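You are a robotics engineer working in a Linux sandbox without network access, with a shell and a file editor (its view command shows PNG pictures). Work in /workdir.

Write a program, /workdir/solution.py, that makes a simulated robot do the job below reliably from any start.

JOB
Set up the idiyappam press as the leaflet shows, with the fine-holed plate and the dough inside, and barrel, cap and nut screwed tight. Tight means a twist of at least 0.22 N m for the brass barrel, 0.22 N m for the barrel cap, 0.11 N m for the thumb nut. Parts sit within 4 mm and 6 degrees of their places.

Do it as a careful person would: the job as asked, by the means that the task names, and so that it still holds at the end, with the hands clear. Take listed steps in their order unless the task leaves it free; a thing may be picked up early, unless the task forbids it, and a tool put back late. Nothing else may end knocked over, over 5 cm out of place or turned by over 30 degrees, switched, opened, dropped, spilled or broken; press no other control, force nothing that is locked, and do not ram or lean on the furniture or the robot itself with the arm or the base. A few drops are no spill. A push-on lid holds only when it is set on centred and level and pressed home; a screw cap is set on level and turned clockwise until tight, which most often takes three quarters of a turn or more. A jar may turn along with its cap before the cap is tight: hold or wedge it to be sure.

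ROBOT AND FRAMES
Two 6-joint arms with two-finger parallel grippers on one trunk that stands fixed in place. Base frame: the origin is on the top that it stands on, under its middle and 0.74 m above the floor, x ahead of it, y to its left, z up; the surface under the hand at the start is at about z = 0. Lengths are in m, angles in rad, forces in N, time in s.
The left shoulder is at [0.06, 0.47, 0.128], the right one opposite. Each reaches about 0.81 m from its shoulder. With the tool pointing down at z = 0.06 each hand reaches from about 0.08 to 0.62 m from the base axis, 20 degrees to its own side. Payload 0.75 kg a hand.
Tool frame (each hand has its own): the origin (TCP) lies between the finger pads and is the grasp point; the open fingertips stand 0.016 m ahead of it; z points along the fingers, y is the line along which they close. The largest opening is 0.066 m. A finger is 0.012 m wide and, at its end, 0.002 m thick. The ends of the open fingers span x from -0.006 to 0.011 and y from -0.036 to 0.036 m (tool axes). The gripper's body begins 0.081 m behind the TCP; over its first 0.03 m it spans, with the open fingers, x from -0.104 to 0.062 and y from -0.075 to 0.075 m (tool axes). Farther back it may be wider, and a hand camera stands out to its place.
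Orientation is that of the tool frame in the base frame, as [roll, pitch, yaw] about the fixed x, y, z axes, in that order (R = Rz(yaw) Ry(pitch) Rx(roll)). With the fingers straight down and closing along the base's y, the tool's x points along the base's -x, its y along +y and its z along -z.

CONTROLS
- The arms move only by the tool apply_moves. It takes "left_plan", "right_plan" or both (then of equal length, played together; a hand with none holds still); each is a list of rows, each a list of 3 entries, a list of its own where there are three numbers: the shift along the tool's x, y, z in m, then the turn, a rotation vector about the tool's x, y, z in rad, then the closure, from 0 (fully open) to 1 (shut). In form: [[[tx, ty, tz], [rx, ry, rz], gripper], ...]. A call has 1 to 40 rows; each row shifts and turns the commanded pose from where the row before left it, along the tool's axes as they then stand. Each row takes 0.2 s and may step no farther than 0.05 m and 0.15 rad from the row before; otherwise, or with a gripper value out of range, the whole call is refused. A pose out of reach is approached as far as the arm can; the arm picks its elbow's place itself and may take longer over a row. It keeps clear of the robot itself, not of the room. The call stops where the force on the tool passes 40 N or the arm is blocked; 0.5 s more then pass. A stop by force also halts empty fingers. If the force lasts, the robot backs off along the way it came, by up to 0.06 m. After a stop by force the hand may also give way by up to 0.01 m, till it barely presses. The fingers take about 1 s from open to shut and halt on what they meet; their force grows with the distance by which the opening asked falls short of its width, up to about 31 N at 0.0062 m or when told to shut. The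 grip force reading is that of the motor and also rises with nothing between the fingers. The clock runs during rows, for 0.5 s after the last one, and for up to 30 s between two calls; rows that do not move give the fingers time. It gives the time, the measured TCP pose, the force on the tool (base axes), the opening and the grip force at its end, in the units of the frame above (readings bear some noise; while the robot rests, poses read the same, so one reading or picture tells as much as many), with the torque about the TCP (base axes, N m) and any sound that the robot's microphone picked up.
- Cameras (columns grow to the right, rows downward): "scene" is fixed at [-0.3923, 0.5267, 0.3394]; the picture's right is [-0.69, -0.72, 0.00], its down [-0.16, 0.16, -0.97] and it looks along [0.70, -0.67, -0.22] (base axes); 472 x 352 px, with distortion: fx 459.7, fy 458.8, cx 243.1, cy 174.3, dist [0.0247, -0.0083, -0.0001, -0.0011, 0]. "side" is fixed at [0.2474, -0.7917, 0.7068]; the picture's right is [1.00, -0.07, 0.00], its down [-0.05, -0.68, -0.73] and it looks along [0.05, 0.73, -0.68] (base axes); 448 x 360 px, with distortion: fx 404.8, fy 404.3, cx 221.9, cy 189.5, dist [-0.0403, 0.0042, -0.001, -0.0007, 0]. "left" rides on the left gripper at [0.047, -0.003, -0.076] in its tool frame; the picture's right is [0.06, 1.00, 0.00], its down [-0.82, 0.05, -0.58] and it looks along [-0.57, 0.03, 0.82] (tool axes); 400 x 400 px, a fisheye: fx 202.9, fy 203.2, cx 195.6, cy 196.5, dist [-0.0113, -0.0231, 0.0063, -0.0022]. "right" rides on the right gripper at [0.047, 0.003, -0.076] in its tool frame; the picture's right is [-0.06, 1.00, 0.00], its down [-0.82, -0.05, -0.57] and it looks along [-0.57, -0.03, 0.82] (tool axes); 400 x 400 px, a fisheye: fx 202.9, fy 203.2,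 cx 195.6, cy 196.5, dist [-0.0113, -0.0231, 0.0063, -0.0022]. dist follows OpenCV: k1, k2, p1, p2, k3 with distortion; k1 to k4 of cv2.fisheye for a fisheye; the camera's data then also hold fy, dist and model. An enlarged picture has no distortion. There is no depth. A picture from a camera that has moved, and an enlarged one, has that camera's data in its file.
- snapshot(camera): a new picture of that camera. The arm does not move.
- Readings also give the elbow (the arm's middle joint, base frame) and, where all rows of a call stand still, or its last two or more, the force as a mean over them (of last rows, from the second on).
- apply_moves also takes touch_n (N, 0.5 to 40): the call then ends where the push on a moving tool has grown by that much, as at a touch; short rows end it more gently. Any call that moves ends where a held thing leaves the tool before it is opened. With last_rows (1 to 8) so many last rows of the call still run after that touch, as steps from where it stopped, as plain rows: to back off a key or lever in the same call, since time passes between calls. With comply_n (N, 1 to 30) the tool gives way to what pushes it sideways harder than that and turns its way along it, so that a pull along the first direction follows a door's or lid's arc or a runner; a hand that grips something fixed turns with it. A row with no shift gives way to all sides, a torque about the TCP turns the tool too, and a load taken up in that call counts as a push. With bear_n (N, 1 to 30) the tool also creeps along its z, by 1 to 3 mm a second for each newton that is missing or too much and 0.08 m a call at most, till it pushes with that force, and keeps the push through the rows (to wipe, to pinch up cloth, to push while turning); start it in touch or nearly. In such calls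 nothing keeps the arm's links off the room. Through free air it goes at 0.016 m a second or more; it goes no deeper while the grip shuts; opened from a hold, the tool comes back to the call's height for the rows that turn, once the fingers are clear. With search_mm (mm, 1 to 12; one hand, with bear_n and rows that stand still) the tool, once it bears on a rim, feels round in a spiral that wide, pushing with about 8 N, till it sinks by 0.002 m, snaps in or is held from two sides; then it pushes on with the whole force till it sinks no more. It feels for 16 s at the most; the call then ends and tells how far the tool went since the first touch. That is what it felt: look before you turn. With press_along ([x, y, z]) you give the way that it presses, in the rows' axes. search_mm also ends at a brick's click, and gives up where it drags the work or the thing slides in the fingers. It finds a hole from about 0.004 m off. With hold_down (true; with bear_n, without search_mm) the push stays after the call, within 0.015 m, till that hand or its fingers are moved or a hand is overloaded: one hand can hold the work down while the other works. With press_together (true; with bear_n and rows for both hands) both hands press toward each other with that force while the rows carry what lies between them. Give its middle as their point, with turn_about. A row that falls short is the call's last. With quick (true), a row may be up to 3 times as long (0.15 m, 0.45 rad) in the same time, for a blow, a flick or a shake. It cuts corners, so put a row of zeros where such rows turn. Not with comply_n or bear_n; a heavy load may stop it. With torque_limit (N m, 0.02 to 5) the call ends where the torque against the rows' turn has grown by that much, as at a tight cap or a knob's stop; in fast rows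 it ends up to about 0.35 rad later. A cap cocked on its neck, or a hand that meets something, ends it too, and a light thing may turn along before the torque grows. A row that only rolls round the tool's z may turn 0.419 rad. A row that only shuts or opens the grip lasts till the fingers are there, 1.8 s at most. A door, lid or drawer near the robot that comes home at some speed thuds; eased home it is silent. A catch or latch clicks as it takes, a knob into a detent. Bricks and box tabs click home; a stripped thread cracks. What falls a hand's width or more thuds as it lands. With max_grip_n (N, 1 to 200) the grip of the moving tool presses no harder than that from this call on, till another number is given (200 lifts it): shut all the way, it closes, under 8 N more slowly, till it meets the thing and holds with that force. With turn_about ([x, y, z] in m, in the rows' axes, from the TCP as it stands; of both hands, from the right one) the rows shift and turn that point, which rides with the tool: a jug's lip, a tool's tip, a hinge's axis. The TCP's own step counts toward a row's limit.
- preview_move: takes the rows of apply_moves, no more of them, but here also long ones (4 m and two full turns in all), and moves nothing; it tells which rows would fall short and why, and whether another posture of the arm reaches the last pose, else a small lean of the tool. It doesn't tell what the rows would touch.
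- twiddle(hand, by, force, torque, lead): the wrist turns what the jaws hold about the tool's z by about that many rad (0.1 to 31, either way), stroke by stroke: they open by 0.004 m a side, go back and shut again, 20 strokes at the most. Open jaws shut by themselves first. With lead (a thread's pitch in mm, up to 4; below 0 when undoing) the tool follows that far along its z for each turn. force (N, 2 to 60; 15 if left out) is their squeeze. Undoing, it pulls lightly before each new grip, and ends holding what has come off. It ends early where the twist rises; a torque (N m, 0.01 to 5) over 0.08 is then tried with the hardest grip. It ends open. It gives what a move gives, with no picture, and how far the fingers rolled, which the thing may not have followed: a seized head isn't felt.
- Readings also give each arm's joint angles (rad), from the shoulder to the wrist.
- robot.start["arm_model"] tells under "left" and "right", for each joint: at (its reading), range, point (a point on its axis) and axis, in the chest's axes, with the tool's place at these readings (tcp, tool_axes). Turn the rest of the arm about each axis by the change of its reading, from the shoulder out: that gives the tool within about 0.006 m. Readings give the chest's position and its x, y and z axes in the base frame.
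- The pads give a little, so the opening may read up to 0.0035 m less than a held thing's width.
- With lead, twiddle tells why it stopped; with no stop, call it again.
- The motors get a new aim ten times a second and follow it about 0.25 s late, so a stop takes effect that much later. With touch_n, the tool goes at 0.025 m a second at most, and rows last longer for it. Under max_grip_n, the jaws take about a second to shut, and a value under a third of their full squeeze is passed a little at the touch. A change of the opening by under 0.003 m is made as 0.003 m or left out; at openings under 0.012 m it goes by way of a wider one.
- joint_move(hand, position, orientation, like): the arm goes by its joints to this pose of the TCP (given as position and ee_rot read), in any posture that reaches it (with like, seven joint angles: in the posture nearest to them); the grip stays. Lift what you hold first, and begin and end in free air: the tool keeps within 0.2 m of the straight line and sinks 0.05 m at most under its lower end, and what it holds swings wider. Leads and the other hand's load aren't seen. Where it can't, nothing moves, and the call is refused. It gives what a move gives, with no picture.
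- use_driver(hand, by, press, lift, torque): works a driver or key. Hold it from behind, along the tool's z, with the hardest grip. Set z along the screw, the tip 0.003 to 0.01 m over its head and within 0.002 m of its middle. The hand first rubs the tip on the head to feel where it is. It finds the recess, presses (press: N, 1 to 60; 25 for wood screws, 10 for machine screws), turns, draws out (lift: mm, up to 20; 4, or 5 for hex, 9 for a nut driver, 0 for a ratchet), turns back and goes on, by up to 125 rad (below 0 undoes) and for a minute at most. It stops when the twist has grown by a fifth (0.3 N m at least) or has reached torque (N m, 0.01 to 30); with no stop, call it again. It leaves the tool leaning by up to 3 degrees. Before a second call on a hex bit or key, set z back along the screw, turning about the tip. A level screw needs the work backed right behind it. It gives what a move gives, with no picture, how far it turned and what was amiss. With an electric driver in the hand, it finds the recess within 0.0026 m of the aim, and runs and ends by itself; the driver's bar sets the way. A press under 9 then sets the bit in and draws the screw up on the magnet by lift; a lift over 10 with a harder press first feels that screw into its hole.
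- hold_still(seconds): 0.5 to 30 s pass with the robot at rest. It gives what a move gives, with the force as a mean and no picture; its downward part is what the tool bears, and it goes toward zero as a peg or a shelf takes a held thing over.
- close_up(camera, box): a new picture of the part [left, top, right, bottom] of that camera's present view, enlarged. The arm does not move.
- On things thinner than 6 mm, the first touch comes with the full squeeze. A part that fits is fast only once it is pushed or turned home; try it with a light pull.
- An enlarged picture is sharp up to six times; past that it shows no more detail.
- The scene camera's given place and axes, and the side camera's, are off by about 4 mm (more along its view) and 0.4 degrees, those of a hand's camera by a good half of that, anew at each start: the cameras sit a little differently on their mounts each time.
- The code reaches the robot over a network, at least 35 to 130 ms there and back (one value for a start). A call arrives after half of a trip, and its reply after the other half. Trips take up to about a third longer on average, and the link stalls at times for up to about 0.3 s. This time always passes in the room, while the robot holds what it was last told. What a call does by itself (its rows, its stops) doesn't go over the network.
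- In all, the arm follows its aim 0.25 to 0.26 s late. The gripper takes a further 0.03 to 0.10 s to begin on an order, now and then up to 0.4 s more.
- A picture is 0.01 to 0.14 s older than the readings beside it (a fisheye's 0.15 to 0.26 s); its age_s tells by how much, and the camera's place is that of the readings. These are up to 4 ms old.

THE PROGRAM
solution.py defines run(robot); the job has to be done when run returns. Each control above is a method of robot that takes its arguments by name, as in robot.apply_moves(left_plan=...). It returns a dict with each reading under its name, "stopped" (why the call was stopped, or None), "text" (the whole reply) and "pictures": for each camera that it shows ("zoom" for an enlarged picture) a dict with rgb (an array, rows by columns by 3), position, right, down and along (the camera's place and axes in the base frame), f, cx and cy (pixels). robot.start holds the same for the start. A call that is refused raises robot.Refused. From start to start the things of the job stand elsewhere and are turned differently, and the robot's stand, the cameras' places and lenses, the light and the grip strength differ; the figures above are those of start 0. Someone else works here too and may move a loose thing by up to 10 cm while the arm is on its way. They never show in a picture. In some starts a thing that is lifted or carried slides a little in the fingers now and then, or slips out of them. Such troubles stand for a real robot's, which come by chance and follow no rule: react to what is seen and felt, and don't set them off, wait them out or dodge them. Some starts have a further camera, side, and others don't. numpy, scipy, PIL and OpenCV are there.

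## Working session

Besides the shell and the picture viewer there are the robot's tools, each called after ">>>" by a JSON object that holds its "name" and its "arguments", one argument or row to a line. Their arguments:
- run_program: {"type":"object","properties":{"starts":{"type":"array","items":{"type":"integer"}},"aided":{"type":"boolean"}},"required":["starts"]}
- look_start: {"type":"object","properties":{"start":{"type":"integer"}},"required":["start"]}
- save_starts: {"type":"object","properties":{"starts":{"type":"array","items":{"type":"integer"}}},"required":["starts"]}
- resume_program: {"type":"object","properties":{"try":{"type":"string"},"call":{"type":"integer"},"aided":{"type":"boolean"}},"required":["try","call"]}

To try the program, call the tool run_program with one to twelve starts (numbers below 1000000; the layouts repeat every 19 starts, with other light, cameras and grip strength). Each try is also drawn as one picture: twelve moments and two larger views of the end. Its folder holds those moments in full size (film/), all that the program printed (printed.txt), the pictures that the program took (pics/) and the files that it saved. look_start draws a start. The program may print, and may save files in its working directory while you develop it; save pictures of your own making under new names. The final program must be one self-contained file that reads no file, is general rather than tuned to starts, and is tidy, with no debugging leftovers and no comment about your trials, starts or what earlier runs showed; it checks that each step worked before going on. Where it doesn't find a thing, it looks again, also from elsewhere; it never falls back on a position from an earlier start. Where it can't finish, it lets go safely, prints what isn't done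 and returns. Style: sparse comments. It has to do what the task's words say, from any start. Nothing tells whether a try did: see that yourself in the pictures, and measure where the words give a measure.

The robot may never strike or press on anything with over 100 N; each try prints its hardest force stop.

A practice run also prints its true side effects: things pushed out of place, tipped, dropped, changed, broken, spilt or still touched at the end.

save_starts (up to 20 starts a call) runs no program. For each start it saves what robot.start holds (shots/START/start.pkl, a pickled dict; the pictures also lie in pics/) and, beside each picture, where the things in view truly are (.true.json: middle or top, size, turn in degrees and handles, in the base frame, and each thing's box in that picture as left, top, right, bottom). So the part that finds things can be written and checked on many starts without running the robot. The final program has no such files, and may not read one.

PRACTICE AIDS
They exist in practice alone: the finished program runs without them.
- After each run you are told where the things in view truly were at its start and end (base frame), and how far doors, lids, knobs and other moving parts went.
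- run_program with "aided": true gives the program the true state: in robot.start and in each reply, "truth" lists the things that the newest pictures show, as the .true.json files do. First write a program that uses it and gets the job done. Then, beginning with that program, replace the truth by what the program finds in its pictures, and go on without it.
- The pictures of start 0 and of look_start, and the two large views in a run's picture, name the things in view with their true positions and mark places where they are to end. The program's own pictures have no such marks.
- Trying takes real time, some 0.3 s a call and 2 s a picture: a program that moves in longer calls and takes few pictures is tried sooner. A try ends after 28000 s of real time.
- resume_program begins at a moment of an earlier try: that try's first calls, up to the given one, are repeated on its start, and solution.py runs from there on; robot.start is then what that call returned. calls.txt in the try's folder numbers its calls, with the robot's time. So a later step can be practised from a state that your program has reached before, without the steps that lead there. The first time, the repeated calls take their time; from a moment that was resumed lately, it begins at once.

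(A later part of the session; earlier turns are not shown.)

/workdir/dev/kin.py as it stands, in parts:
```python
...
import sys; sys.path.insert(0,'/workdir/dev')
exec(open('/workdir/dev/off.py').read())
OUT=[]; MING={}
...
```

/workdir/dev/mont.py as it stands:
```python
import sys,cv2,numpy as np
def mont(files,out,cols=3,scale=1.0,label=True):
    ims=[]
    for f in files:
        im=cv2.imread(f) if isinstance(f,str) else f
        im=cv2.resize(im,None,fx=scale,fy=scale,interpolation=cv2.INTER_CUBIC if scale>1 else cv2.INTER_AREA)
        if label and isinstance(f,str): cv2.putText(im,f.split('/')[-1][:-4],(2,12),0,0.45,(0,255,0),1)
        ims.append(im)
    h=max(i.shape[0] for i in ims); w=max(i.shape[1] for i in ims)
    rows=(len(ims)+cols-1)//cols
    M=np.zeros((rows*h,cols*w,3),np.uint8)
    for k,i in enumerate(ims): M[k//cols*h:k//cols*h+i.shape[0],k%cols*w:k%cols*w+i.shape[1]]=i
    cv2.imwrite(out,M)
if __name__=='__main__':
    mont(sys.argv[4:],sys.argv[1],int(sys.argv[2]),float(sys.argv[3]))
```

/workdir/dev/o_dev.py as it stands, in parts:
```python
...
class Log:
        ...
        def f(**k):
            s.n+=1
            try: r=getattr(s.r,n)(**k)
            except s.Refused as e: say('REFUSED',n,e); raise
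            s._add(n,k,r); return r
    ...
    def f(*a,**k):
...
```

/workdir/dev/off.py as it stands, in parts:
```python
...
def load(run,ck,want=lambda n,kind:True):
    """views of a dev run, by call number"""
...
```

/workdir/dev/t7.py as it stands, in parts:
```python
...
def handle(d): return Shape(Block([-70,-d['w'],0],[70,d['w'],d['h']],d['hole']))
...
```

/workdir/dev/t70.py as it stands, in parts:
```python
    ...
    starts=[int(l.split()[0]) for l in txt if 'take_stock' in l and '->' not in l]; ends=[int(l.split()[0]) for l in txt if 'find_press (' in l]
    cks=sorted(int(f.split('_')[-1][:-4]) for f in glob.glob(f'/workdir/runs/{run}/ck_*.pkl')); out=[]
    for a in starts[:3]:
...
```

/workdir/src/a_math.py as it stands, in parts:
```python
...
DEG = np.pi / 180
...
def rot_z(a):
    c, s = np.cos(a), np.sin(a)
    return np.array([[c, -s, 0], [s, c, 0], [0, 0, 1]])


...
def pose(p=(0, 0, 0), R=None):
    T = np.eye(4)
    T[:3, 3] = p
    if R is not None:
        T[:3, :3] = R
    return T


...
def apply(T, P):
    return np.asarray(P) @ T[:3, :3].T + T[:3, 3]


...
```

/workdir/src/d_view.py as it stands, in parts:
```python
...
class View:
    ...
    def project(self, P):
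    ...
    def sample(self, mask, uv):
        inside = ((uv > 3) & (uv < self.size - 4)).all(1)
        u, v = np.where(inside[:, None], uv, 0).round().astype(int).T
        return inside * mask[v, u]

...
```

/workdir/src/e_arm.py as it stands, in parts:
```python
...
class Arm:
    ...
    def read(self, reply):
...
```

```bash
cd /workdir; ps aux | grep kin.py | head; cat src/j_job.py
```

```text
agent    12951  0.0  0.0   4320  2656 ?        S    12:46   0:00 grep kin.py


# ---------------------------------------------------------------- handling

UPRIGHT = [0.008, 0.008, 0.002, 0.005, 0.005, 0.3]
AT_SEAT = [0.002, 0.002, 0.002, 0.01, 0.01, 0.2]
LEVEL = [0.002, 0.002, 0.0001, 0.001, 0.001, 0.2]
ASKEW = [0.003, 0.003, 0.004, 0.06, 0.06, 0.2]


class Handling(Cell):
    """Taking parts up and putting them down."""

    def top(self):
        return max(part.T[2, 3] + part.length for part in (self.kit.stand, *self.fitted))

    def headroom(self, T):
        """How far a part at T has to rise to be carried over the press; the arm may dip as it changes its way."""
        return self.top() + (0.026 if self.top() < 0.2 else 0.014) - T[2, 3]

    def is_over_press(self, T):
        return apart(T, self.kit.stand.T) < 0.04 and T[2, 3] > 0.04

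    def look_at(self, arm, thing, spread=NEAR_BY, made_of=()):
        """Corrects the thing's pose from a close-up; tells whether it was seen."""
        view = arm.close_up(apply(thing.T, thing.shape.points), 0.012)
        fit = best_fit([view], thing.shape, thing.T, spread, self.hiders(thing, *made_of))
        if fit.quality > thing.least_fit:
            thing.T = fit.T if thing.period else matched(thing, fit.T, thing.T)
        return fit.quality > thing.least_fit

    def see(self, arm, part):
        if not self.look_at(arm, part):
            raise Trouble(f"the {part.name} is not where it was")

    def look_in_hand(self, arm):
        part, shape = arm.load, arm.load.shape
        if part is self.kit.dough:
            part.T = part.T @ spin(heading(arm.tool[:3, 1] @ part.T[:3, :3]) - np.pi / 2)
            shape = Shape((DOUGH, np.diag([1, min((arm.width + MM) / part.width, 1), 1, 1])))
        view = arm.close_up(apply(part.T, shape.points), 0.008)
        fit = best_fit([view], shape, part.T, [0.003, 0.001, 0.003, 0.015, part.sway, 0.05], axes=view.tool[:3, :3])
        if fit.quality > part.least_fit:
            part.T, arm.in_hand = fit.T, inverse(view.tool) @ fit.T
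        return fit.quality > part.least_fit

    def approach(self, arm, part, G, away, opening):
        """Brings the open hand to the grip G, looking at the part on the way."""
        arm.open_to(opening)
        self.travel(arm, backed(part.T @ G, away))
        for distance in (0.4 * away, 0, 0):
            before = part.T
            self.see(arm, part)
            if part is not self.kit.handle:
                G = spin(heading(before[:3, 0] @ part.T[:3, :3])) @ G
            miss = norm(gap(part.T @ G, arm.tool)[:3])
            if distance or miss > 0.005:
                arm.slide(backed(part.T @ G, distance), rest=2)
            elif miss > 1.2 * MM:
                arm.settle(part.T @ G, 1.2 * MM)

    def close_on(self, arm, part):
        arm.shut(part.squeeze)
        if not part.fills(arm.width):
            raise Trouble(f"the {part.name} is not between the fingers")

    def pick(self, arm, part, G):
        on_press = self.is_over_press(part.T)
        self.park(arm.mate)
        self.approach(arm, part, G, part.away if on_press else APPROACH, part.opening)
        self.close_on(arm, part)
        arm.in_hand = inverse(arm.tool) @ part.T
        arm.in_hand[1, 3] -= apply(arm.in_hand, part.height * UP)[1]
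        rested = not on_press and any(abs(lean(rest) - lean(part.T)) < 0.1 for rest in part.rests)
        arm.load, arm.taken_from = part, (part.T, inverse(arm.in_hand)) if rested else None
        lift = max(self.headroom(part.T), 0.015) if on_press else LIFT
        arm.slide(shifted(arm.tool, lift * UP), rest=2)
        self.look_in_hand(arm)

    def let_go(self, arm, away=APPROACH):
        part, arm.load, arm.in_hand = arm.load, None, None
        arm.open_to(part.opening, rest=1)
        arm.slide(backed(arm.tool, away), rest=2)

    def put_down(self, arm, T, G):
        part = arm.load
        goal = T @ G @ arm.in_hand
        goal = pose(T[:3, 3], swing(goal[:3, 2], T[:3, 2]) @ goal[:3, :3])
        self.travel(arm, arm.holding(shifted(goal, LIFT * UP)))
        self.look_in_hand(arm)
        goal = matched(part, goal, part.T)
        arm.slide(arm.holding(shifted(goal, -MM * UP)), step=0.008, rest=2, free=False)
        self.let_go(arm)
        part.T = goal
        self.look_at(arm, part)

    def draw_out(self, part, rooms):
        """Slides a part that no hand can take to an opener place, with the shut fingers pressed just past its top."""
        ways = [] if self.is_over_press(part.T) else rakes(part, rooms)
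        if not ways:
            raise Trouble(f"neither hand can take the {part.name}")
        arm, tool, shift = ways[0]
        self.park(arm.mate)
        arm.open_to(0)
        self.travel(arm, shifted(tool, shift + LIFT * UP))
        self.see(arm, part)
        ways = rakes(part, [self.room(arm, part)])[:12]
        for veer, (_, tool, shift) in itertools.product((0, -0.4, 0.4, -0.8, 0.8), ways):
            past = -0.007 * rot_z(veer) @ unit(shift)
            corners = (shift, LIFT), (0.4 * shift, 0.01), (1.5 * past, 0.007), (1.5 * past, -0.006), (shift, -0.006)
            if arm.is_allowed([shifted(tool, d + z * UP) for d, z in corners]):
                break
        else:
            raise Trouble(f"no fingertip gets down to the {part.name}")
        self.travel(arm, shifted(tool, shift + LIFT * UP))
        arm.slide(shifted(tool, 0.4 * shift + 0.012 * UP), rest=2)
        tool = shifted(tool, past)
        for height in (0.007, 0.002, -0.004):
            before = part.centre()
            self.look_at(arm, part)
            tool = shifted(tool, part.centre() - before)
            arm.slide(shifted(tool, height * UP), step=0.004, rest=2, free=height > 0)
        arm.trace(line(shifted(tool, -0.004 * UP), shifted(tool, shift - 0.004 * UP), 0.005), rest=1, free=False)
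        arm.slide(shifted(tool, shift + LIFT * UP), rest=2)
        if not self.find([arm.close_up(part.centre() + np.outer([0, 1], shift), 2 * part.shape.radius)], part):
            raise Trouble(f"the {part.name} is not seen where it was drawn to")

    def set_aside(self, arm):
        """Puts the load back where it was, or on a free spot; if it doesn't come off the press, it is left there."""
        part, room = arm.load, self.room(arm)
        if self.is_over_press(part.T):
            try:
                arm.slide(shifted(arm.tool, max(self.headroom(part.T), 0) * UP), step=0.005)
            except Trouble:
                return self.let_go(arm, part.away)
        G = inverse(arm.in_hand)
        rest = min(part.rests, key=lambda rest: abs(lean(rest) - lean(part.T)))
        spots = [(T, G) for T in free_places(part, rest, room, around(8))]
        for place in [arm.taken_from] * bool(arm.taken_from) + spots:
            q = arm.reach(place[0] @ place[1])
            if arm.load and q is not None and room.gap(q, part.opening) > 2 * MM:
                with contextlib.suppress(Trouble):
                    return self.put_down(arm, *place)
            if arm.load and not part.fills(arm.width):
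                return None
        raise Trouble(f"there is no place to put the {part.name} down")

    def free_hands(self):
        """Empties both hands without dropping anything and draws them back."""
        for arm in self.arms:
            if arm.load and arm.load.fills(arm.width):
                self.set_aside(arm)
            arm.load = arm.in_hand = None
            if self.kit.stand.T is not None and self.room(arm).gap(arm.q, arm.width) < 0.012:
                arm.open_to(arm.width + 0.02, rest=1)
                for away in (0.025, 0.02, 0.02):
                    with contextlib.suppress(Trouble):
                        arm.slide(backed(arm.tool, away))
            arm.open_to(OPENING)


# ---------------------------------------------------------------- the job

STROKE = 5.2
SQUARE_TOP = 0.014  # above the handle's seat
FEELING = ((0.0065, 95, 15), (0.0015, 19, 9))  # the handle's height, and its turn forth and back in degrees
STEM_HOLD, HANDLE_HOLD = ((-0.003, 0, 0.042), (0, 0.08)), ((-0.064, 0, 0.008), (0, -0.15, -0.3))
LOOKS = np.array([(45, 28, 0), (25, 25, 35), (45, 55, 20), (-60, 0, 0), (10, 20, 50), (0, 60, 40), (20, 20, 0),
                  (0, 0, 0)]) * MM


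class Job(Handling):
    def __init__(self, robot):
        super().__init__(robot)
        self.to_do, self.tight = list(self.kit.parts), []

    def upright_arm(self, T, slack):
        """The arm that works best pointing straight down over the stand at T, or None."""
        costs = {}
        for arm in self.arms:
            R = rot_z(heading(T[:3, 3] - arm.shoulder)) @ DOWN
            qs = [arm.reach(pose(T[:3, 3] + z * UP, R), slack) for z in (0.12, 0.265)]
            if all(q is not None for q in qs):
                costs[arm] = strain(qs[1])
        return min(costs, key=costs.get, default=None)

    def turner(self):
        arm = self.upright_arm(self.kit.stand.T, 0.2)
        if arm is None:
            raise Trouble("no hand reaches over the press")
        return arm

    def place_stand(self):
        """Slides the stand, as little as will do, if no hand can screw the parts on where it is."""
        kit, stand = self.kit, self.kit.stand
        if self.upright_arm(stand.T, 0.2 if self.fitted else 0.8):
            return
        held = next((part for part in (kit.cap, kit.barrel) if part in self.fitted), stand)
        rooms = [self.room(arm, stand, *self.fitted, alone=True) for arm in self.arms]
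        here = holds(held, held.T, [self.room(arm, held, alone=True) for arm in self.arms], slant=30 * DEG)
        options = []
        for shift in np.mgrid[-0.16:0.161:0.008, -0.16:0.161:0.008, 0:1].reshape(3, -1).T:
            if norm(shift) < 0.16 and self.upright_arm(shifted(stand.T, shift), 1.3):
                space = min(rooms[0].load_gap(stand.shape, T) for T in line(stand.T, shifted(stand.T, shift), 0.02))
                options += [(20 * norm(shift) + 3 * np.exp(-space / 0.01) + cost, arm, G, shift)
                            for (arm, _), (cost, G) in here.items()
                            if space > 0.004 and arm.reach(shifted(held.T @ G, shift)) is not None]
        if not options:
            raise Trouble("there is no place for the stand within reach")
        _, arm, G, shift = min(options, key=lambda option: option[0])
        self.park(arm.mate)
        self.approach(arm, held, G, APPROACH, held.opening)
        self.close_on(arm, held)
        self.move_press(shifted(stand.T, arm.drag(shift)))
        arm.open_to(held.opening, rest=1)
        arm.slide(backed(arm.tool, APPROACH), rest=2)
        self.look_at_press(arm)
        if self.upright_arm(stand.T, 0.5) is None:
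            raise Trouble("the stand is still out of reach")

    def seat(self, part):
        """The part's pose on the press. The handle goes on a quarter turn from there, across the hand at the stem."""
        kit, host = self.kit, part.host
        middle = np.r_[apply(host.T, host.length * UP)[:2], host.T[2, 3] + part.seat - host.seat]
        if part is not kit.handle:
            return pose(middle)
        hold = side_hold(self.room(self.turner().mate, part, kit.plunger, kit.nut, alone=True), kit.cap, *STEM_HOLD)
        return pose(middle, rot_z(hold[0] if hold else 0))

    def fetch(self, part):
        """Gets the part into a hand, held so that it can be put on."""
        rooms = [self.room(arm, part, alone=True) for arm in self.arms]
        T = shifted(self.seat(part), (part.drop(part.grip(0, 0)) + 0.003) * UP)
        goals = holds(part, T, rooms, 0.3, part.away, self.headroom(T) + 0.006, part.slant)
        for _ in range(5):
            away = part.away if self.is_over_press(part.T) else APPROACH
            hop = next_hop(part, {key: cost for key, (cost, _) in goals.items()}, rooms, away)
            if hop is None:
                self.draw_out(part, rooms)
                continue
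            arm, G, stop = hop
            self.pick(arm, part, G)
            if stop is None:
                return arm
            self.put_down(arm, *stop)
        raise Trouble(f"no good grip was found on the {part.name}")

    def look_at_press(self, arm, host=None):
        """Corrects the poses of the press and of the part on it that is to take the next one."""
        stand = self.kit.stand
        firm = [part for part in self.tight if part is not self.kit.nut]
        press = self.kit.press(firm)
        press.T = pose(stand.T[:3, 3] * [1, 1, 0], rot_z(heading(stand.T[:, 0])))
        self.move_press(press.T)
        if not self.look_at(arm, press, UPRIGHT, [stand, *firm]):
            raise Trouble("the stand is not where it was")
        self.move_press(press.T)
        if host in self.fitted:
            host.T = stand.T @ pose(host.seat * UP, rot_z(heading(host.T[:3, 0] @ stand.T[:3, :3])))
            self.look_at(arm, host, AT_SEAT)

    def hover(self, arm, part):
        """The best turn of the part on its seat, and a tool pose beside the press from which to see both."""
        room, seat, options = self.room(arm), self.seat(part), []
        turns, sides = (around(2), (-2, 2)) if part is self.kit.handle else (around(24), (-1, 1))
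        mouth = 0.025 * circle(1, 0.3) + np.r_[seat[:2, 3], self.top()]
        for (rank, (ahead, beside, back)), side in itertools.product(enumerate(LOOKS), sides):
            ways = []
            for turn in turns:
                tool = arm.holding(seat @ spin(turn))
                above = shifted(tool, self.headroom(seat) * UP)
                look = shifted(backed(above, back), [-ahead, side * beside] @ unit(above[:3, :2].T * [1, 1, 0]))
                qs = [arm.reach(T, 0.05) for T in (tool, above, look)]
                if all(q is not None for q in qs) and np.ptp(qs, axis=0).max() < 1:
                    clear = min(room.hand_gap(T, arm.width) for T in (above, look))
                    cost = sum(map(strain, qs)) + 0.1 * abs(qs[0][5]) + 3 * np.exp(-clear / 0.006) + 0.5 * rank
                    ways.append((cost, (seat @ spin(turn))[:3, :3], look, qs[2]))
            for cost, R, look, q in sorted(ways, key=lambda way: way[0])[:1]:
                options.append((cost + 8 * max(0.7 - arm.sight(q, mouth), 0), R, look))
        if not options:
            raise Trouble(f"the {arm.side} hand cannot bring the {part.name} over the press")
        return min(options, key=lambda option: option[0])[1:]

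    def lower(self, arm, T, press=0.0):
        """Lowers the load to T in short stages and feels round where it is held up; tells whether it got there."""
        part = arm.load
        drop = part.T[2, 3] - T[2, 3]
        for height in np.linspace(drop, -press, int(abs(drop + press) / 0.004) + 2)[1:]:
            goal, due = arm.holding(shifted(T, height * UP)), T[2, 3] + max(height, 0)
            arm.slide(goal, step=0.002, rest=1, free=False)
            if part.T[2, 3] - due < 2.5 * MM:
                arm.learn(arm.angles(shifted(goal, 0.6 * (arm.tool[2, 3] - goal[2, 3]) * UP)) - arm.offsets, 0.6)
            else:
                arm.feel_round(goal)
                if part.T[2, 3] - due > 4 * MM:
                    return False
        return True

    def find_square(self, arm, T):
        """Turns the handle till it has dropped over the plunger's square, and back to the middle of its play."""
        way = np.copysign(1, arm.sign * arm.q[5])
        for height, forth, back in FEELING:
            turns = way * DEG * np.r_[np.arange(0, forth, 4), np.linspace(forth, forth - back, 4)]
            arm.trace([arm.holding(shifted(T, height * UP) @ spin(a)) for a in turns], free=False)
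            T = T @ spin(turns[-1])
        return T

    def handle_height(self, arm):
        handle = self.kit.handle
        view = arm.close_up(apply(handle.T, handle.shape.points), 0.012)
        fit = best_fit([view], handle.shape, handle.T, ASKEW, self.hiders(handle))
        return handle.T[2, 3] - apply(inverse(fit.T), handle.T[:3, 3])[2]

    def set_nut_on(self, arm, T):
        """A nut that stands on the stem's tip gets down as well, but it takes the plunger and the handle with it."""
        before = self.handle_height(arm)
        self.lower(arm, T)
        for again in (False, True):
            if again:
                arm.feel_round(arm.holding(T))
            self.look_in_hand(arm)
            if arm.load.T[2, 3] - T[2, 3] + before - self.handle_height(arm) < 3.7 * MM:
                return True
        return False

    def insert(self, arm, part, T):
        """Lowers the part to its seat T, or to the start of its thread; tells whether it got there."""
        if part is self.kit.handle:
            if not self.lower(arm, shifted(T, SQUARE_TOP * UP), 0.004):
                return False
            T = self.find_square(arm, T)
        T = shifted(T, part.drop(inverse(arm.in_hand)) * UP)
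        return self.set_nut_on(arm, T) if part is self.kit.nut else self.lower(arm, T, 0 if part.rim else 1.5 * MM)

    def is_seated(self, arm, part, rise):
        """Looks whether the part sits level at its place, that far above its seat."""
        self.look_at_press(arm, part.host)
        place = pose(self.seat(part)[:3, 3] + rise * UP, rot_z(heading(part.T[:, 0])))
        for spread in (ASKEW, LEVEL):
            part.T = place
            if self.look_at(arm, part, spread) and norm(gap(part.T, place)[:3]) < 3.5 * MM and lean(part.T) < 5 * DEG:
                return True
        return False

    def put_on(self, arm, part):
        for _ in range(4):
            R, look = self.hover(arm, part)
            self.travel(arm, look)
            self.look_in_hand(arm)
            self.look_at_press(arm, part.host)
            T = pose(self.seat(part)[:3, 3], R)
            above, mouth = shifted(T, self.headroom(T) * UP), shifted(T, (self.top() - T[2, 3]) * UP)
            arm.slide(arm.holding(above), step=0.01, rest=2)
            if not self.look_in_hand(arm):
                raise Trouble(f"the {part.name} is not seen between the fingers")
            if self.lower(arm, shifted(mouth, 3 * MM * UP)):
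                arm.settle(arm.holding(shifted(mouth, 2 * MM * UP)), 0.6 * MM, 3)
                if self.insert(arm, part, T):
                    T = pose(T[:3, 3] + part.rise * UP, rot_z(heading(part.T[:, 0])))
                    self.let_go(arm, part.away)
                    part.T = T
                    if not self.is_seated(arm, part, part.rise):
                        raise Trouble(f"the {part.name} does not sit at its place")
                    return
            arm.slide(shifted(arm.tool, (above[2, 3] - part.T[2, 3]) * UP), step=0.004)
        raise Trouble(f"the {part.name} does not go down to its place")

    def take_from_above(self, arm, part, wrist):
        """Sets the open fingers round a part on the press, with the wrist rolled that far."""
        if not self.is_over_press(arm.tool) or lean(arm.tool) < np.pi - 0.1:
            level = rot_z(heading(part.T[:3, 3] - arm.shoulder) - wrist)
            part.T = pose(part.T[:3, 3], level)
            self.approach(arm, part, part.grip(0, 0), part.away, part.opening)
        sag = (part.T @ part.grip(0, 0))[2, 3] + 0.003 - arm.tool[2, 3]
        if sag > MM:
            arm.slide(shifted(arm.tool, sag * UP), rest=1, free=False)
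        arm.roll(wrist - arm.sign * arm.q[5], 0.41)
        if not self.look_at(arm, part, AT_SEAT):
            raise Trouble(f"the {part.name} is not seen on the press")
        part.T = pose(part.T[:3, 3], rot_z(heading(-arm.tool[:, 0])))
        arm.settle(part.T @ part.grip(0, 0), 0.8 * MM)
        arm.relax()

    def stroke(self, arm, part, angle, limit):
        """Turns the part clockwise with one grip; gives how far, and whether the twist reached the limit."""
        self.take_from_above(arm, part, -np.sign(angle) * STROKE / 2)
        self.close_on(arm, part)
        start = arm.q[5]
        push = 0.008 if part is not self.kit.nut and angle > 0 else 0
        stopped = arm.roll(angle, 0.14, part.pitch, push, torque_limit=limit)
        tight, turned = stopped and "torque" in str(arm.reply["stopped"]), arm.sign * (arm.q[5] - start)
        arm.relax()
        arm.open_to(part.opening)
        if stopped and not tight:
            raise Trouble(f"the {arm.side} hand was stopped while turning the {part.name}")
        return turned, tight

    def screw(self, arm, part, limit):
        """Turns the part down; tells whether the twist met the limit, and met it again at once with a new grip."""
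        to_go, stops = (part.rise / part.pitch + 1.5) * 2 * np.pi, 0
        for _ in range(20):
            turned, tight = self.stroke(arm, part, STROKE, limit)
            room_left = part.T[2, 3] - part.host.T[2, 3] - (part.seat - part.host.seat)
            part.T = shifted(part.T, -np.clip(turned * part.pitch / (2 * np.pi), 0, max(room_left, 0)) * UP)
            to_go, stops = to_go - turned, tight + stops * (tight and turned < 0.7)
            if stops > 1 or to_go < 0:
                break
        arm.slide(backed(arm.tool, part.away), rest=2)
        return stops > 1

    def screw_against(self, arm, limit, held, guide, way, G):
        """Turns the nut while the other hand holds a part from the side, with the grip G in the guide's frame."""
        helper = arm.mate
        if not self.is_over_press(arm.tool):
            self.park(arm)
        guide.T = matched(guide, guide.T, spin(way))
        self.approach(helper, guide, G, APPROACH, held.opening)
        helper.relax()
        self.close_on(helper, held)
        tight = self.screw(arm, self.kit.nut, limit)
        helper.open_to(held.opening, rest=1)
        helper.slide(backed(helper.tool, APPROACH))
        self.park(helper)
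        return tight

    def screw_nut(self, arm):
        """The stem is held till the nut has clamped the handle in the middle of its play, and then the handle."""
        kit, torque = self.kit, self.kit.nut.torque
        hold = side_hold(self.room(arm.mate, kit.plunger, alone=True), kit.cap, *STEM_HOLD)
        if hold:
            self.screw_against(arm, 0.7 * torque, kit.plunger, kit.cap, *hold)
        hold = side_hold(self.room(arm.mate, kit.handle, alone=True), kit.handle, *HANDLE_HOLD)
        if not hold:
            raise Trouble("no hand can hold the handle")
        self.turn_handle(arm, hold[0], 6 * DEG)
        return self.screw_against(arm, 1.7 * torque, kit.handle, kit.handle, *hold)

    def tighten(self, part):
        arm = self.turner()
        self.park(arm.mate)
        if not (self.screw_nut(arm) if part is self.kit.nut else self.screw(arm, part, 1.4 * part.torque)):
            raise Trouble(f"the {part.name} does not get tight")
        if not self.is_seated(arm, part, 0):
            self.stroke(arm, part, -STROKE, 2 * part.torque)
            raise Trouble(f"the {part.name} has jammed on its thread")

    def look_round(self, arm, part, heights=(0,)):
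        """Looks for the part at these heights over its seat, turned in any way; tells whether it was seen."""
        middle = self.kit.stand.T[:3, 3] + part.seat * UP
        turns = around(24)[:12] if part is self.kit.handle else [0]
        places = [pose(middle + height * UP, rot_z(turn)) for height in heights for turn in turns]
        view = arm.close_up(np.concatenate([apply(T, part.shape.points) for T in places]), 0.012)
        fit = max((Fit([view], part.shape, T, ASKEW, self.hiders(part), WIDE[1:]) for T in places), key=quality)
        if fit.quality > part.least_fit:
            part.T = fit.T
        return fit.quality > part.least_fit

    def sunk(self):
        """How far the plunger has gone into the dough."""
        return self.kit.stand.T[2, 3] + self.kit.handle.seat - self.kit.handle.T[2, 3]

    def turn_handle(self, arm, way, within):
        """Turns nut, handle and plunger as one, bearing their weight, till the handle has that heading."""
        kit = self.kit
        if not self.is_over_press(arm.tool):
            self.park(arm.mate)
            self.take_from_above(arm, kit.nut, 0)
            arm.slide(backed(arm.tool, kit.nut.away), rest=2)
        way -= heading(kit.stand.T[:, 0])
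        for _ in range(5):
            if not self.look_round(arm, kit.handle):
                raise Trouble("the handle is not seen on the press")
            self.look_at_press(arm, kit.handle)
            off = wrap(heading(kit.handle.T[:, 0]) - heading(kit.stand.T[:, 0]) - way, np.pi)
            if abs(off) < within:
                return
            self.take_from_above(arm, kit.nut, -off / 2)
            self.close_on(arm, kit.nut)
            arm.slide(shifted(arm.tool, max(self.sunk() + MM, 0) * UP), step=0.002, free=False)
            arm.roll(off, 0.08)
            arm.open_to(kit.nut.opening, rest=1)
            arm.slide(backed(arm.tool, kit.nut.away), rest=2)
        raise Trouble("the handle does not turn as it should")

    def line_up_handle(self):
        """Turns the handle to the legs as the leaflet shows, and on by sixths while the plunger sits too deep."""
        stand, handle = self.kit.stand, self.kit.handle
        nearest = round((heading(handle.T[:, 0]) - heading(stand.T[:, 0])) / (np.pi / 3))
        for sixths in range(nearest, nearest + 6):
            self.turn_handle(self.turner(), heading(stand.T[:, 0]) + sixths * np.pi / 3, 2 * DEG)
            if self.sunk() < 1.1 * MM:
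                break

    def mount(self, part):
        if part not in self.fitted:
            self.place_stand()
            if part.T is None:
                raise Trouble(f"the {part.name} is not to be seen")
            self.put_on(self.fetch(part), part)
            self.fitted.append(part)
        if part.torque and part not in self.tight:
            self.tighten(part)
            self.tight.append(part)
        if part is self.kit.nut:
            self.line_up_handle()

    def find_on_press(self, part):
        """Looks for the part at its seat and above it; if it sits well, it counts as put on."""
        arm = self.face(part.centre(self.seat(part)))
        if self.look_round(arm, part, part.rise + np.array([0, 0.008, 0.016])):
            seen = part.T
            if self.is_seated(arm, part, part.rise):
                self.fitted.append(part)
            else:
                part.T = seen

    def recover(self, part):
        """Frees the hands and looks at everything again; a part that is not on the table may be on the press."""
        handle = self.kit.handle
        self.free_hands()
        at_press = part.T is not None and self.is_over_press(part.T)
        self.take_stock(part if self.calibrated else None)
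        if handle in self.fitted:
            self.look_round(self.face(handle.centre()), handle)
        if part not in self.fitted and (at_press or part.T is None):
            self.find_on_press(part)

    def work(self):
        """Mounts the parts in their order. After a trouble it looks at everything again and goes on from there."""
        troubles, tries = (Trouble, self.robot.Refused), 0
        while self.to_do and tries < 5:
            try:
                if tries or not self.calibrated:
                    self.recover(self.to_do[0])
                self.mount(self.to_do[0])
                self.to_do.pop(0)
                tries = 0
            except troubles as trouble:
                print(f"Trouble: {trouble}.")
                tries += 1
        with contextlib.suppress(*troubles):
            self.free_hands()
        for arm in self.arms:
            with contextlib.suppress(*troubles):
                if arm.load is None:
                    self.park(arm)


def run(robot):
    job = Job(robot)
    job.work()
    print("Not done: " + ", ".join(part.name for part in job.to_do) + "." if job.to_do else "The press is set up.")
```

```bash
cd /workdir; cat src/i_plan.py src/c_things.py; cat dev/off.py
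```

```text
# ---------------------------------------------------------------- choosing grips

APPROACH, LIFT = 0.06, 0.04
MIDDLE = np.array([0.28, 0, 0])
TILTS = np.r_[np.arange(-165, 181, 15), 40, 130, -140] * DEG  # the last three just allow a low part to be turned over


def strain(q):
    """A cost that grows as joints come near their limits."""
    margin = np.minimum(q - JOINT_LOW, JOINT_HIGH - q) / SLACK
    return float(np.exp(-margin / 1.5).sum())


def grips(part, T):
    """Grips on the part at T, with their tilts, that have the fingers closing about level and pointing down."""
    for turn in around(2) if part.period == np.pi else heading(T[2]) + around(24):
        ahead, beside, up = T[2, :3] @ rot_z(turn)
        for tilt in TILTS:
            if abs(beside) < 0.3 and np.sin(tilt) * ahead + np.cos(tilt) * up > 0.48:
                yield tilt, part.grip(turn, tilt)


def holds(part, T, rooms, slack=0.5, away=APPROACH, above=LIFT, slant=np.pi):
    """For each arm and tilt, the cost and the pose of the best grip on the part at T."""
    best = {}
    for room in rooms:
        arm, options = room.arm, []
        for tilt, G in grips(part, T):
            tool = T @ G
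            q = arm.reach(tool, slack) if abs(tilt) < slant + 0.01 else None
            if q is not None:
                near = [arm.reach(S, slack) for S in (backed(tool, away), shifted(tool, above * UP))]
                if all(p is not None and np.abs(p - q).max() < 1 for p in near):
                    slope = np.arccos(-tool[2, 2].clip(-1, 1))
                    stretch = np.exp((norm(tool[:2, 3] - arm.shoulder[:2]) - part.reach) / 0.02)
                    cost = strain(q) + 0.3 * strain(near[1]) + slope + slope ** 2 + stretch + 5 * abs(tool[2, 1])
                    options.append((cost, tilt, G, q, near[0]))
        for cost, tilt, G, q, before in sorted(options, key=lambda option: option[0]):
            if cost < best.get((arm, tilt), (np.inf,))[0]:
                clear = min(room.gap(q, part.opening), room.gap(before, part.opening))
                cost += 1.5 * np.exp(-clear / 0.006)
                if clear > 2.5 * MM and cost < best.get((arm, tilt), (np.inf,))[0]:
                    best[arm, tilt] = cost, G
    return best


def free_places(part, rest, room, turns):
    """Poses on the table, well apart, at which the part has room in that way of resting."""
    low = KDTree(room.points[room.points[:, 2] < 0.1, :2])
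    grid = np.mgrid[0.1:0.47:0.01, -0.34:0.35:0.01].reshape(2, -1).T
    for T in [spin(turn) @ rest for turn in turns]:
        footprint = np.unique((apply(T, part.shape.points)[:, :2] / 0.012).round(), axis=0) * 0.012
        space = low.query(grid[:, None] + footprint, distance_upper_bound=0.04)[0].min(1).clip(0, 0.04)
        spots = []
        for i in np.argsort(0.15 * np.abs(grid[:, 1]) - space):
            if space[i] > 0.015 and all(norm(grid[i] - s) > 0.04 + 0.25 * len(turns) ** 0.5 * abs(s[1]) for s in spots):
                spots.append(grid[i])
                yield shifted(T, np.r_[grid[i], 0])


def next_hop(part, goals, rooms, away):
    """The arm and grip for taking the part now and where to put it down (None: it can go straight on), or None.

    goals holds a cost for each arm and tilt with which the part can be put on.
    """
    here = holds(part, part.T, rooms, away=away, above=min(away, LIFT))
    onward = {key: (cost, None) for key, cost in goals.items()}
    stops = []
    for rests in ([], part.rests[:1], part.rests[1:2]):
        for rest in rests:
            turns = around(6) if rest[2, 2] < 0.99 else around(12)[:6] if part.period == np.pi else [0]
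            stops += [(T, holds(part, T, rooms, 1.2)) for T in free_places(part, rest, rooms[0], turns)]
        for _, (T, there) in itertools.product(range(3), stops):
            rest_cost = min((there[key][0] + onward[key][0] for key in there if key in onward), default=np.inf)
            for key, (cost, G) in there.items():
                total = cost + rest_cost + 2 + norm(T[:2, 3] - part.T[:2, 3])
                if total < onward.get(key, (np.inf,))[0]:
                    onward[key] = total, (T, G)
        ways = [(here[key][0] + onward[key][0], i, key) for i, key in enumerate(here) if key in onward]
        if ways:
            key = min(ways)[2]
            return key[0], here[key][1], onward[key][1]
    return None


def rakes(part, rooms):
    """Ways to draw the part toward the table's middle under the fingertips, best first: arm, tool pose and shift."""
    centre, options = part.centre(), []
    top = np.r_[centre[:2], apply(part.T, part.shape.points)[:, 2].max()]
    for way in around(144):
        shifts = [-0.08 * rot_z(way + veer)[:, 0] for veer in (0, -0.5, 0.5)]
        shifts = [shift for shift in shifts if norm(centre + shift - MIDDLE) < norm(centre - MIDDLE) - 0.03 and all(
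            rooms[0].load_gap(part.shape, T) > 3 * MM for T in line(part.T, shifted(part.T, shift), 0.02))]
        for shift, room, slope, roll in itertools.product(shifts[:1], rooms, np.arange(45, 58, 3) * DEG,
                                                          (-105 * DEG, 105 * DEG)):
            R = rot_z(way) @ rot_y(np.pi - slope) @ rot_z(roll)
            tool = pose(top - R @ (3.5 * MM, -np.sign(roll) * 2 * MM, FINGER_REACH), R)
            tools = [shifted(tool, d) for d in (-0.1 * shift, shift / 2, shift, shift + LIFT * UP)]
            qs = [room.arm.reach(T, 0.3) for T in tools]
            if all(q is not None for q in qs) and np.ptp(qs, axis=0).max() < 1:
                if min(room.hand_gap(T, 0) for T in tools) > 3 * MM:
                    options.append((-room.gap(qs[0], 0), room.arm, tool, shift))
    return [option[1:] for option in sorted(options, key=lambda option: option[0])]


def side_hold(room, part, point, slopes):
    """The best heading and grip for a hold from the side, below a hand that turns the nut, or None.

    point is the TCP's place in the part's frame, with the part's x turned to that heading.
    """
    arm, options = room.arm, []
    turner = pose(np.r_[part.T[:2, 3], 0.228], DOWN)
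    room.points = np.concatenate([room.points, *(apply(turner @ spin(a), BODY_POINTS) for a in around(12))])
    for way, slope, roll in itertools.product(around(36), slopes, around(2)):
        G = pose(point, rot_y(np.pi / 2 + slope) @ rot_z(roll))
        qs = [arm.reach(backed(pose(part.T[:3, 3], rot_z(way)) @ G, away), 0.5) for away in (0, APPROACH)]
        if all(q is not None for q in qs) and np.ptp(qs, axis=0).max() < 1:
            clear = min(room.gap(q, 0.04) for q in qs)
            if clear > 3 * MM:
                options.append((max(map(strain, qs)) + 3 * np.exp(-clear / 0.01) + abs(slope), way, G))
    return min(options, key=lambda option: option[0])[1:] if options else None


# ---------------------------------------------------------------- things

RING = Lathe([(62, 1), (80, 1), (80, 9, 0.5), (78, 11, 0.5), (62, 11)])
HEAD = Lathe([(19, 51), (36, 51), (36, 60), (27.5, 60, 0.2), (27.5, 71, 0.6), (26.5, 72, 0.6), (24.6, 72), (24.6, 68),
              (19, 68)])
LEGS = [rod(rot_z(a) @ upper, rot_z(a) @ lower, 4.9) for a in around(3) + np.pi / 2
        for upper, lower in (((37, 0, 53), (61, 0, 43.5)), ((68, 0, 32), (71, 0, 12)))]
PLATE = Lathe([(0, 0), (22, 0), (23, 1), (23, 7), (22, 8), (0, 8)])
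BARREL = Lathe([(29, 0), (31.5, 0), (31.5, 19), (29.5, 21), (24.5, 21, 0.5), (24.5, 79), (23.5, 80, 0.6),
                (22, 80, 0.6), (21, 79), (21, 16.6), (29, 16.6)])
DOUGH = Lathe([(0, 0), (16.1, 0), (19.35, 3), (19.35, 42), (16.1, 45), (0, 45)])
DISC = Lathe([(0, 0), (19.4, 0), (20.35, 0.9), (20.35, 8.65), (6, 11.8), (0, 11.8)])
STEM = [Lathe([(0, 11.8), (6, 11.8, 0), (6, 78), (0, 78)]), Block((-3.48, -3.48, 78), (3.48, 3.48, 91.9)),
        Lathe([(0, 91.9), (2.97, 91.9, 0), (2.97, 103.5, 0.5), (2, 105), (0, 105)])]
CAP = Lathe([(26, 0), (28.5, 0), (28.5, 15.5), (27, 17), (12, 17, 0.5), (12, 23), (11, 24), (6.6, 24), (6.6, 14),
             (26, 14)])
HANDLE = Block((-69.7, -11.9, 0.2), (69.7, 11.9, 15.8), hole=8.3)
NUT = Lathe([(0, 12), (3.2, 12, 0), (3.2, 1.2), (4.5, 0), (14.05, 0), (14.05, 12), (11, 16.1, 0.3), (0, 19)])
BOARD = Block((-117.5, -30, 0), (117.5, 30, 12))
SAUCER = Lathe([(0, 0), (30, 0, 0), (48, 9.5, 0.5), (47.5, 11), (30, 4.5, 0.3), (0, 4.5)])
SHEET = Block((-210, 0, 0), (210, 2, 326)), pose((0, -0.0965, 0), rot_x(-35.7 * DEG))
OPENING, FINGER_REACH = 0.066, 0.016
FINGER_END = np.array([(-2 * MM, 0, FINGER_REACH), (9 * MM, 0, FINGER_REACH)])
SAUCER_FLOOR, PEG_TOP, PEGS = 4.5 * MM, 22 * MM, (0, -0.08, 0.08)


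class Thing:
    """A thing on the table; patch is the part of it that has its colour, period its symmetry about its axis."""

    def __init__(self, name, colour, patch, others=(), period=0.0, grain=9):
        self.name, self.colour, self.period = name, colour, period
        self.patch, self.shape = Shape(*patch, grain=grain), Shape(*patch, *others, grain=grain)
        self.rests = [np.eye(4)]
        self.T, self.least_fit = None, 0.55

    def add_rests(self, *tilts):
        for tilt in tilts:
            T = pose(R=rot_y(tilt * DEG))
            middle = apply(T, self.shape.middle)
            self.rests.append(shifted(T, -np.r_[middle[:2], apply(T, self.shape.points)[:, 2].min()]))

    def centre(self, T=None):
        return apply(self.T if T is None else T, self.shape.middle)


class Part(Thing):
    """A thing that is handled; it ends `seat` above the table.

    It is gripped across `width` at `height` on its axis, with the fingertips down to `tips`, and put on with
    the hand leaning by `slant` degrees at the most; the hand is clear of it `away` farther back. An arm lifts it
    up to `reach` from its shoulder, and it may swing by about `sway` between the pads.
    A thread is given as the height at which it starts, its pitch and the twist that makes it tight.
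    """

    def __init__(self, name, colour, patch, others=(), *, seat, width, height, tips, slant=0, away=60, squeeze=200,
                 give=5, rim=0, reach=0.75, sway=0.1, thread=(0, 0, 0), period=0.0, tilts=()):
        super().__init__(name, colour, patch, others, period)
        self.seat, self.width, self.height, self.tips = seat * MM, width * MM, height * MM, tips * MM
        self.slant, self.away, self.squeeze, self.give, self.rim = slant * DEG, away * MM, squeeze, give * MM, rim * MM
        self.rise, self.pitch, self.torque = thread[0] * MM, thread[1] * MM, thread[2]
        self.opening = min(OPENING, self.width + 22 * MM)
        self.length = self.shape.points[:, 2].max()
        self.reach, self.sway, self.host = reach, sway, None
        self.add_rests(*tilts)

    def grip(self, turn, tilt):
        """The tool's pose in the part's frame."""
        height, depth = self.height, FINGER_REACH - (self.height - self.tips)
        if abs(tilt) > 40 * DEG:
            height, depth = min(height, 0.56 * self.length), min(depth + 2 * MM, 11 * MM)
        beside = 3 * MM if tilt or (self.slant and not self.torque) else 0
        return spin(turn) @ pose(height * UP, rot_y(np.pi + tilt)) @ pose((-beside, 0, -depth))

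    def drop(self, G):
        """How far above its seat the part is let go: on its thread, or so that the fingers stay off a rim."""
        tips = apply(G, FINGER_END)[:, 2].min()
        return max(self.rim + 1.5 * MM - tips - self.seat, self.rise)

    def fills(self, width):
        return -self.give < width - self.width < 2.5 * MM


class Kit:
    """Everything on the table. The parts are listed in the order in which they go on, each lined up on its host."""

    def __init__(self):
        self.stand = Part("stand", "brass", [HEAD, *LEGS], [RING], seat=0, width=55, height=67.5, tips=62.5,
                          period=2 * np.pi / 3)
        self.plate = Part("fine-holed plate", "brass", [PLATE], seat=68, width=46, height=6, tips=3.5, slant=15,
                          rim=72)
        self.barrel = Part("barrel", "brass", [BARREL], seat=60, width=49, height=65, tips=55, slant=75, reach=0.62,
                           thread=(8, 3.2, 0.22), tilts=(96.9, 180))
        self.dough = Part("dough", "white", [DOUGH], seat=76, width=38.7, height=36, tips=30, slant=30, squeeze=3,
                          give=12, rim=140, tilts=(90,))
        self.plunger = Part("plunger", "brass", [DISC], STEM, seat=121, width=12, height=66, tips=58, slant=30,
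                            period=np.pi / 2, tilts=(100.5,))
        self.cap = Part("cap", "brass", [CAP], seat=128, width=57, height=11.5, tips=7, away=96,
                        thread=(8, 3.2, 0.22), tilts=(90, 180))
        self.handle = Part("handle", "wood", [HANDLE], seat=199, width=24, height=9, tips=4, away=35, period=np.pi)
        self.nut = Part("nut", "brass", [NUT], seat=215, width=28.4, height=8, tips=4, slant=30, away=22,
                        sway=0.025, thread=(5.5, 1, 0.11), tilts=(90, 180))
        self.nut.least_fit = 0.46  # its side mirrors what is round it
        self.parts = [self.plate, self.barrel, self.dough, self.plunger, self.cap, self.handle, self.nut]
        for part, host in zip(self.parts, [self.stand] * 2 + [self.barrel] * 3 + [self.plunger, self.handle]):
            part.host = host
        self.leaflet = Thing("leaflet", "pale", [SHEET], grain=16)
        self.rest = Thing("plate rest", "warm", [BOARD], period=np.pi)
        self.saucer = Thing("saucer", "steel", [SAUCER])
        self.dish = Thing("dough on its saucer", "white", [rod((0, 0, 48), (0, 0, 49), 17)],
                          [SAUCER, (DOUGH, pose(SAUCER_FLOOR * UP))])
        self.spares = [Thing("spare plate", "brass", [PLATE]) for _ in range(2)]
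        self.things = [self.stand, *self.parts, self.leaflet, self.rest, self.saucer, *self.spares]

    def press(self, parts):
        """The stand with these parts on it, as one thing."""
        brass = [(solid, pose(part.seat * UP) @ T) for part in (self.stand, *parts) if part.colour == "brass"
                 for solid, T in part.patch.solids]
        return Thing("press", "brass", brass, [RING], self.stand.period)
import sys,glob,pickle,json,time; sys.path.insert(0,'/workdir/dev')
for _f in sorted(glob.glob('/workdir/src/*.py')): exec(compile(open(_f).read(),_f,'exec'))
from mont import mont
np.set_printoptions(suppress=True,linewidth=200,precision=2)
SURVEYS=['010_start19']+sorted(f.split('/')[-1] for f in glob.glob('/workdir/runs/011_*'))
def pic(run,p): return dict(p,rgb=cv2.imread(f'/workdir/runs/{run}/pics/'+p['file'])[:,:,::-1].copy())
class Fake:
    def __init__(s,run):
        s.log=pickle.load(open(f'/workdir/runs/{run}/log.pkl','rb')); s.start=dict(s.log[0][2]); s.start['pictures']={c:pic(run,p) for c,p in s.start['pictures'].items()}
def survey(run):
    rb=Fake(run); A={h:Arm(rb,h) for h in('left','right')}; rec,truth=pickle.load(open(f'/workdir/runs/{run}/rec.pkl','rb')); V={}
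    for h,kind,q,w,p in rec:
        a=A[h]; a.q=q; a.width=w; V.setdefault(kind,[]).append(View(pic(run,list(p.values())[0]),a))
    return rb,A,V,truth
def true_pose(t):
    T=pose(t['centre'],rot_z(t['yaw']*DEG)@rot_y((t.get('tilt') or 0)*DEG)); return T@pose((0,0,-t['size'][2]/2))
def draw(v,items,k=2,mask=True):
    im=v.rgb[:,:,::-1].copy()
    if mask:
        e=cv2.morphologyEx(v.free.astype(np.uint8),cv2.MORPH_GRADIENT,np.ones((2,2),np.uint8))>0; im[e]=(0,200,0)
    im=cv2.resize(im,None,fx=k,fy=k,interpolation=cv2.INTER_CUBIC)
    for shape,T in items:
        X=v.visible_edges(shape,T,[])[0]
        for u in v.project(apply(T,X)):
            u=np.round((u+0.5)*k-0.5).astype(int); im[u[1],u[0]]=(255,0,255); im[u[1],u[0]+1]=(255,255,0)
    return im
class Dummy:
    def __init__(s,start): s.start=start
def load(run,ck,want=lambda n,kind:True):
    """views of a dev run, by call number"""
    s=pickle.load(open('/workdir/runs/'+ck,'rb')); log=pickle.load(open(f'/workdir/runs/{run}/log.pkl','rb')); A={}
    for d in s['arms']:
        a=Arm.__new__(Arm); a.__dict__.update(d); a.load=None; A[d['side']]=a
    V={}
    for n,k,r in log:
        for h,a in A.items():
            if h+'_position' in r: a.read(r)
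        if n in('close_up','snapshot') and want(r['call'],n): V[r['call']]=View(pic(run,list(r['pictures'].values())[0]),A[k['camera']])
    K=Kit()
    for t,T in zip(K.things,s['T']): t.T=T
    return V,K,A,log
NM={'stand':'press stand','plate rest':'plate rest','barrel':'brass barrel','cap':'barrel cap','plunger':'brass plunger','nut':'thumb nut','handle':'cross handle','dough':'dough roll','fine-holed plate':'fine-holed plate','leaflet':'leaflet','saucer':'steel saucer'}
def layout(s):
    T={}
    for f in glob.glob(f'/workdir/shots/{s}/pics/*.true.json'):
        for t in json.load(open(f))['things']: T[t['name']]=t
    if s==10: T=pickle.load(open('/workdir/runs/011_start29/rec.pkl','rb'))[1]
    J=Job(Dummy(pickle.load(open(f'/workdir/shots/{s}/start.pkl','rb')))); K=J.kit
    for t in K.things:
        if t.name in NM: t.T=true_pose(T[NM[t.name]])
    for t,n in zip(K.spares,('slotted plate','star plate')): t.T=true_pose(T[n])
    for a in J.arms: a.q=a.reach(pose((0.3,-0.5*a.sign,0.25),DOWN)); a.tool=a.tool_at(a.q)
    return J
def note(*a): pass
def topview(J,extra=(),k=600):
    im=np.full((int(0.85*k),int(1.2*k),3),255,np.uint8); px=lambda p:(int((0.6-p[1])*k),int((0.75-p[0])*k))
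    for t in J.known():
        for p in apply(t.T,t.shape.points): cv2.circle(im,px(p),1,(0,140,200) if t.colour=='brass' else (90,90,90),-1)
    for a in J.arms:
        cv2.circle(im,px(a.shoulder),5,(0,0,0),-1); cv2.circle(im,px(a.shoulder),int(0.5*k),(200,200,200),1)
    for p,c in extra: cv2.circle(im,px(p),3,c,-1)
    return im
def job_at(ck):
    s=pickle.load(open('/workdir/runs/'+ck,'rb')); J=Job(Dummy(pickle.load(open('/workdir/shots/0/start.pkl','rb')))); K=J.kit
    for t,T in zip(K.things,s['T']): t.T=T
    J.fitted=[K.things[i] for i in s['fitted']]
    for a,d in zip(J.arms,s['arms']): a.__dict__.update(d); a.load=None if d['load'] is None else K.things[d['load']]
    return J
def job_at(ck):
    s=pickle.load(open('/workdir/runs/'+ck,'rb')); J=Job(Dummy(pickle.load(open('/workdir/shots/0/start.pkl','rb')))); K=J.kit
    for t,T in zip(K.things,s['T']): t.T=T
    for k,v in s['lists'].items(): setattr(J,k,[K.things[i] for i in v])
    for a,d in zip(J.arms,s['arms']): a.__dict__.update(d); a.load=None if d['load'] is None else K.things[d['load']]
    return J
```

```bash
cd /workdir; cat > /tmp/t2.py <<'E'
exec(open('/workdir/dev/off.py').read())
import os
def stats(run):
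    cks=sorted(glob.glob(f'/workdir/runs/{run}/ck_*.pkl'),key=lambda f:int(f.split('_')[-1][:-4]))
    ck=cks[1] if len(cks)>1 else cks[0]
    n=int(ck.split('_')[-1][:-4])
    V,K,A,log=load(run,ck.split('runs/')[1],lambda c,k:k=='snapshot' and c<60)
    if K.handle.T is None: 
        if run=='076_start35': K.handle.T=pose((0.118,-0.108,0),rot_z(-78*DEG))
        else: return print(run,'no handle')
    out=[]
    tab=[]
    for name,th,P in (('handle',K.handle,[(x,y,0.0158) for x in np.r_[np.linspace(-0.06,-0.012,8),np.linspace(0.012,0.06,8)] for y in (-0.004,0,0.004)]),('rest',K.rest,[(x,y,0.012) for x in np.linspace(-0.1,0.1,12) for y in (-0.026,0.026)])):
        if th.T is None: continue
        ss=[]
        for c,v in V.items():
            hsv=cv2.cvtColor(v.rgb.astype(np.float32)/255,cv2.COLOR_RGB2HSV)
            uv=v.project(apply(th.T,np.array(P))); ok=v.sample(v.free,uv)>0
            if name=='handle': tab.append(np.median(hsv[v.free],0))
            if ok.mean()>0.7:
                u,w=uv[ok].round().astype(int).T; ss.append(np.median(hsv[w,u],0))
        out.append(name+' '+' '.join(f'{h:.0f}/{s:.2f}/{v:.2f}' for h,s,v in ss))
    t=np.median(tab,0)
    print(run[-7:],f'table {t[0]:.0f}/{t[1]:.2f}/{t[2]:.2f}',' | '.join(out))
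for run in sorted(glob.glob('/workdir/runs/07[56]_start*'))+sorted(glob.glob('/workdir/runs/07[0-3]_start*')):
    try: stats(os.path.basename(run))
    except Exception as e: print(run,repr(e)[:80])
E
python3 /tmp/t2.py 2>&1 | cut -c1-260
```

```text
/workdir/runs/075_start27 IndexError('list index out of range')
tart110 table 41/0.10/0.48 handle 25/0.61/0.41 25/0.66/0.41 25/0.67/0.44 25/0.67/0.43 | rest 23/0.61/0.35 23/0.66/0.35 23/0.65/0.37 24/0.64/0.38 25/0.63/0.30
start21 table 118/0.15/0.53 handle 25/0.67/0.44 33/0.53/0.35 | rest 26/0.69/0.46 26/0.69/0.41 34/0.53/0.34
start28 table 41/0.08/0.49 handle 24/0.69/0.41 25/0.71/0.37 22/0.51/0.44 24/0.59/0.44 24/0.61/0.51 23/0.59/0.46 | rest 24/0.68/0.37 25/0.67/0.41 24/0.62/0.45
start32 table 44/0.05/0.48 handle 23/0.65/0.40 22/0.49/0.43 23/0.60/0.38 24/0.64/0.40 23/0.60/0.40 | rest 24/0.64/0.46 24/0.65/0.42 24/0.60/0.39
start35 table 208/0.09/0.58 handle 14/0.48/0.67 14/0.53/0.65 | rest 24/0.59/0.39 24/0.55/0.45 25/0.61/0.41
start41 table 97/0.05/0.55 handle 25/0.58/0.47 26/0.54/0.48 25/0.48/0.51 25/0.52/0.47 25/0.49/0.52 | rest 26/0.58/0.45 26/0.59/0.44 26/0.57/0.47 26/0.58/0.48
start46 table 58/0.09/0.58 handle 24/0.58/0.51 25/0.62/0.48 24/0.58/0.52 | rest 27/0.66/0.45 26/0.60/0.51
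start57 table 78/0.05/0.51 handle 25/0.65/0.41 25/0.67/0.43 | rest 27/0.62/0.47 27/0.64/0.43 25/0.65/0.45
start64 table 50/0.13/0.46 handle 26/0.67/0.38 26/0.70/0.36 26/0.70/0.34 | rest 26/0.63/0.43 26/0.66/0.44 26/0.65/0.45 26/0.68/0.45 26/0.65/0.37
start69 table 37/0.17/0.58 handle 24/0.72/0.47 24/0.63/0.52 24/0.70/0.41 | rest 24/0.70/0.40 24/0.70/0.47 24/0.70/0.50 24/0.70/0.51 24/0.62/0.49 25/0.72/0.49
start71 table 31/0.17/0.67 handle 25/0.65/0.45 | rest 24/0.70/0.66
start80 table 118/0.07/0.48 handle 25/0.65/0.41 25/0.53/0.42 25/0.52/0.39 | rest 24/0.65/0.35 25/0.60/0.43 27/0.50/0.38
/workdir/runs/070_start61 IndexError('list index out of range')
/workdir/runs/071_start61 IndexError('list index out of range')
/workdir/runs/072_start61 IndexError('list index out of range')
/workdir/runs/073_start61 IndexError('list index out of range')
```

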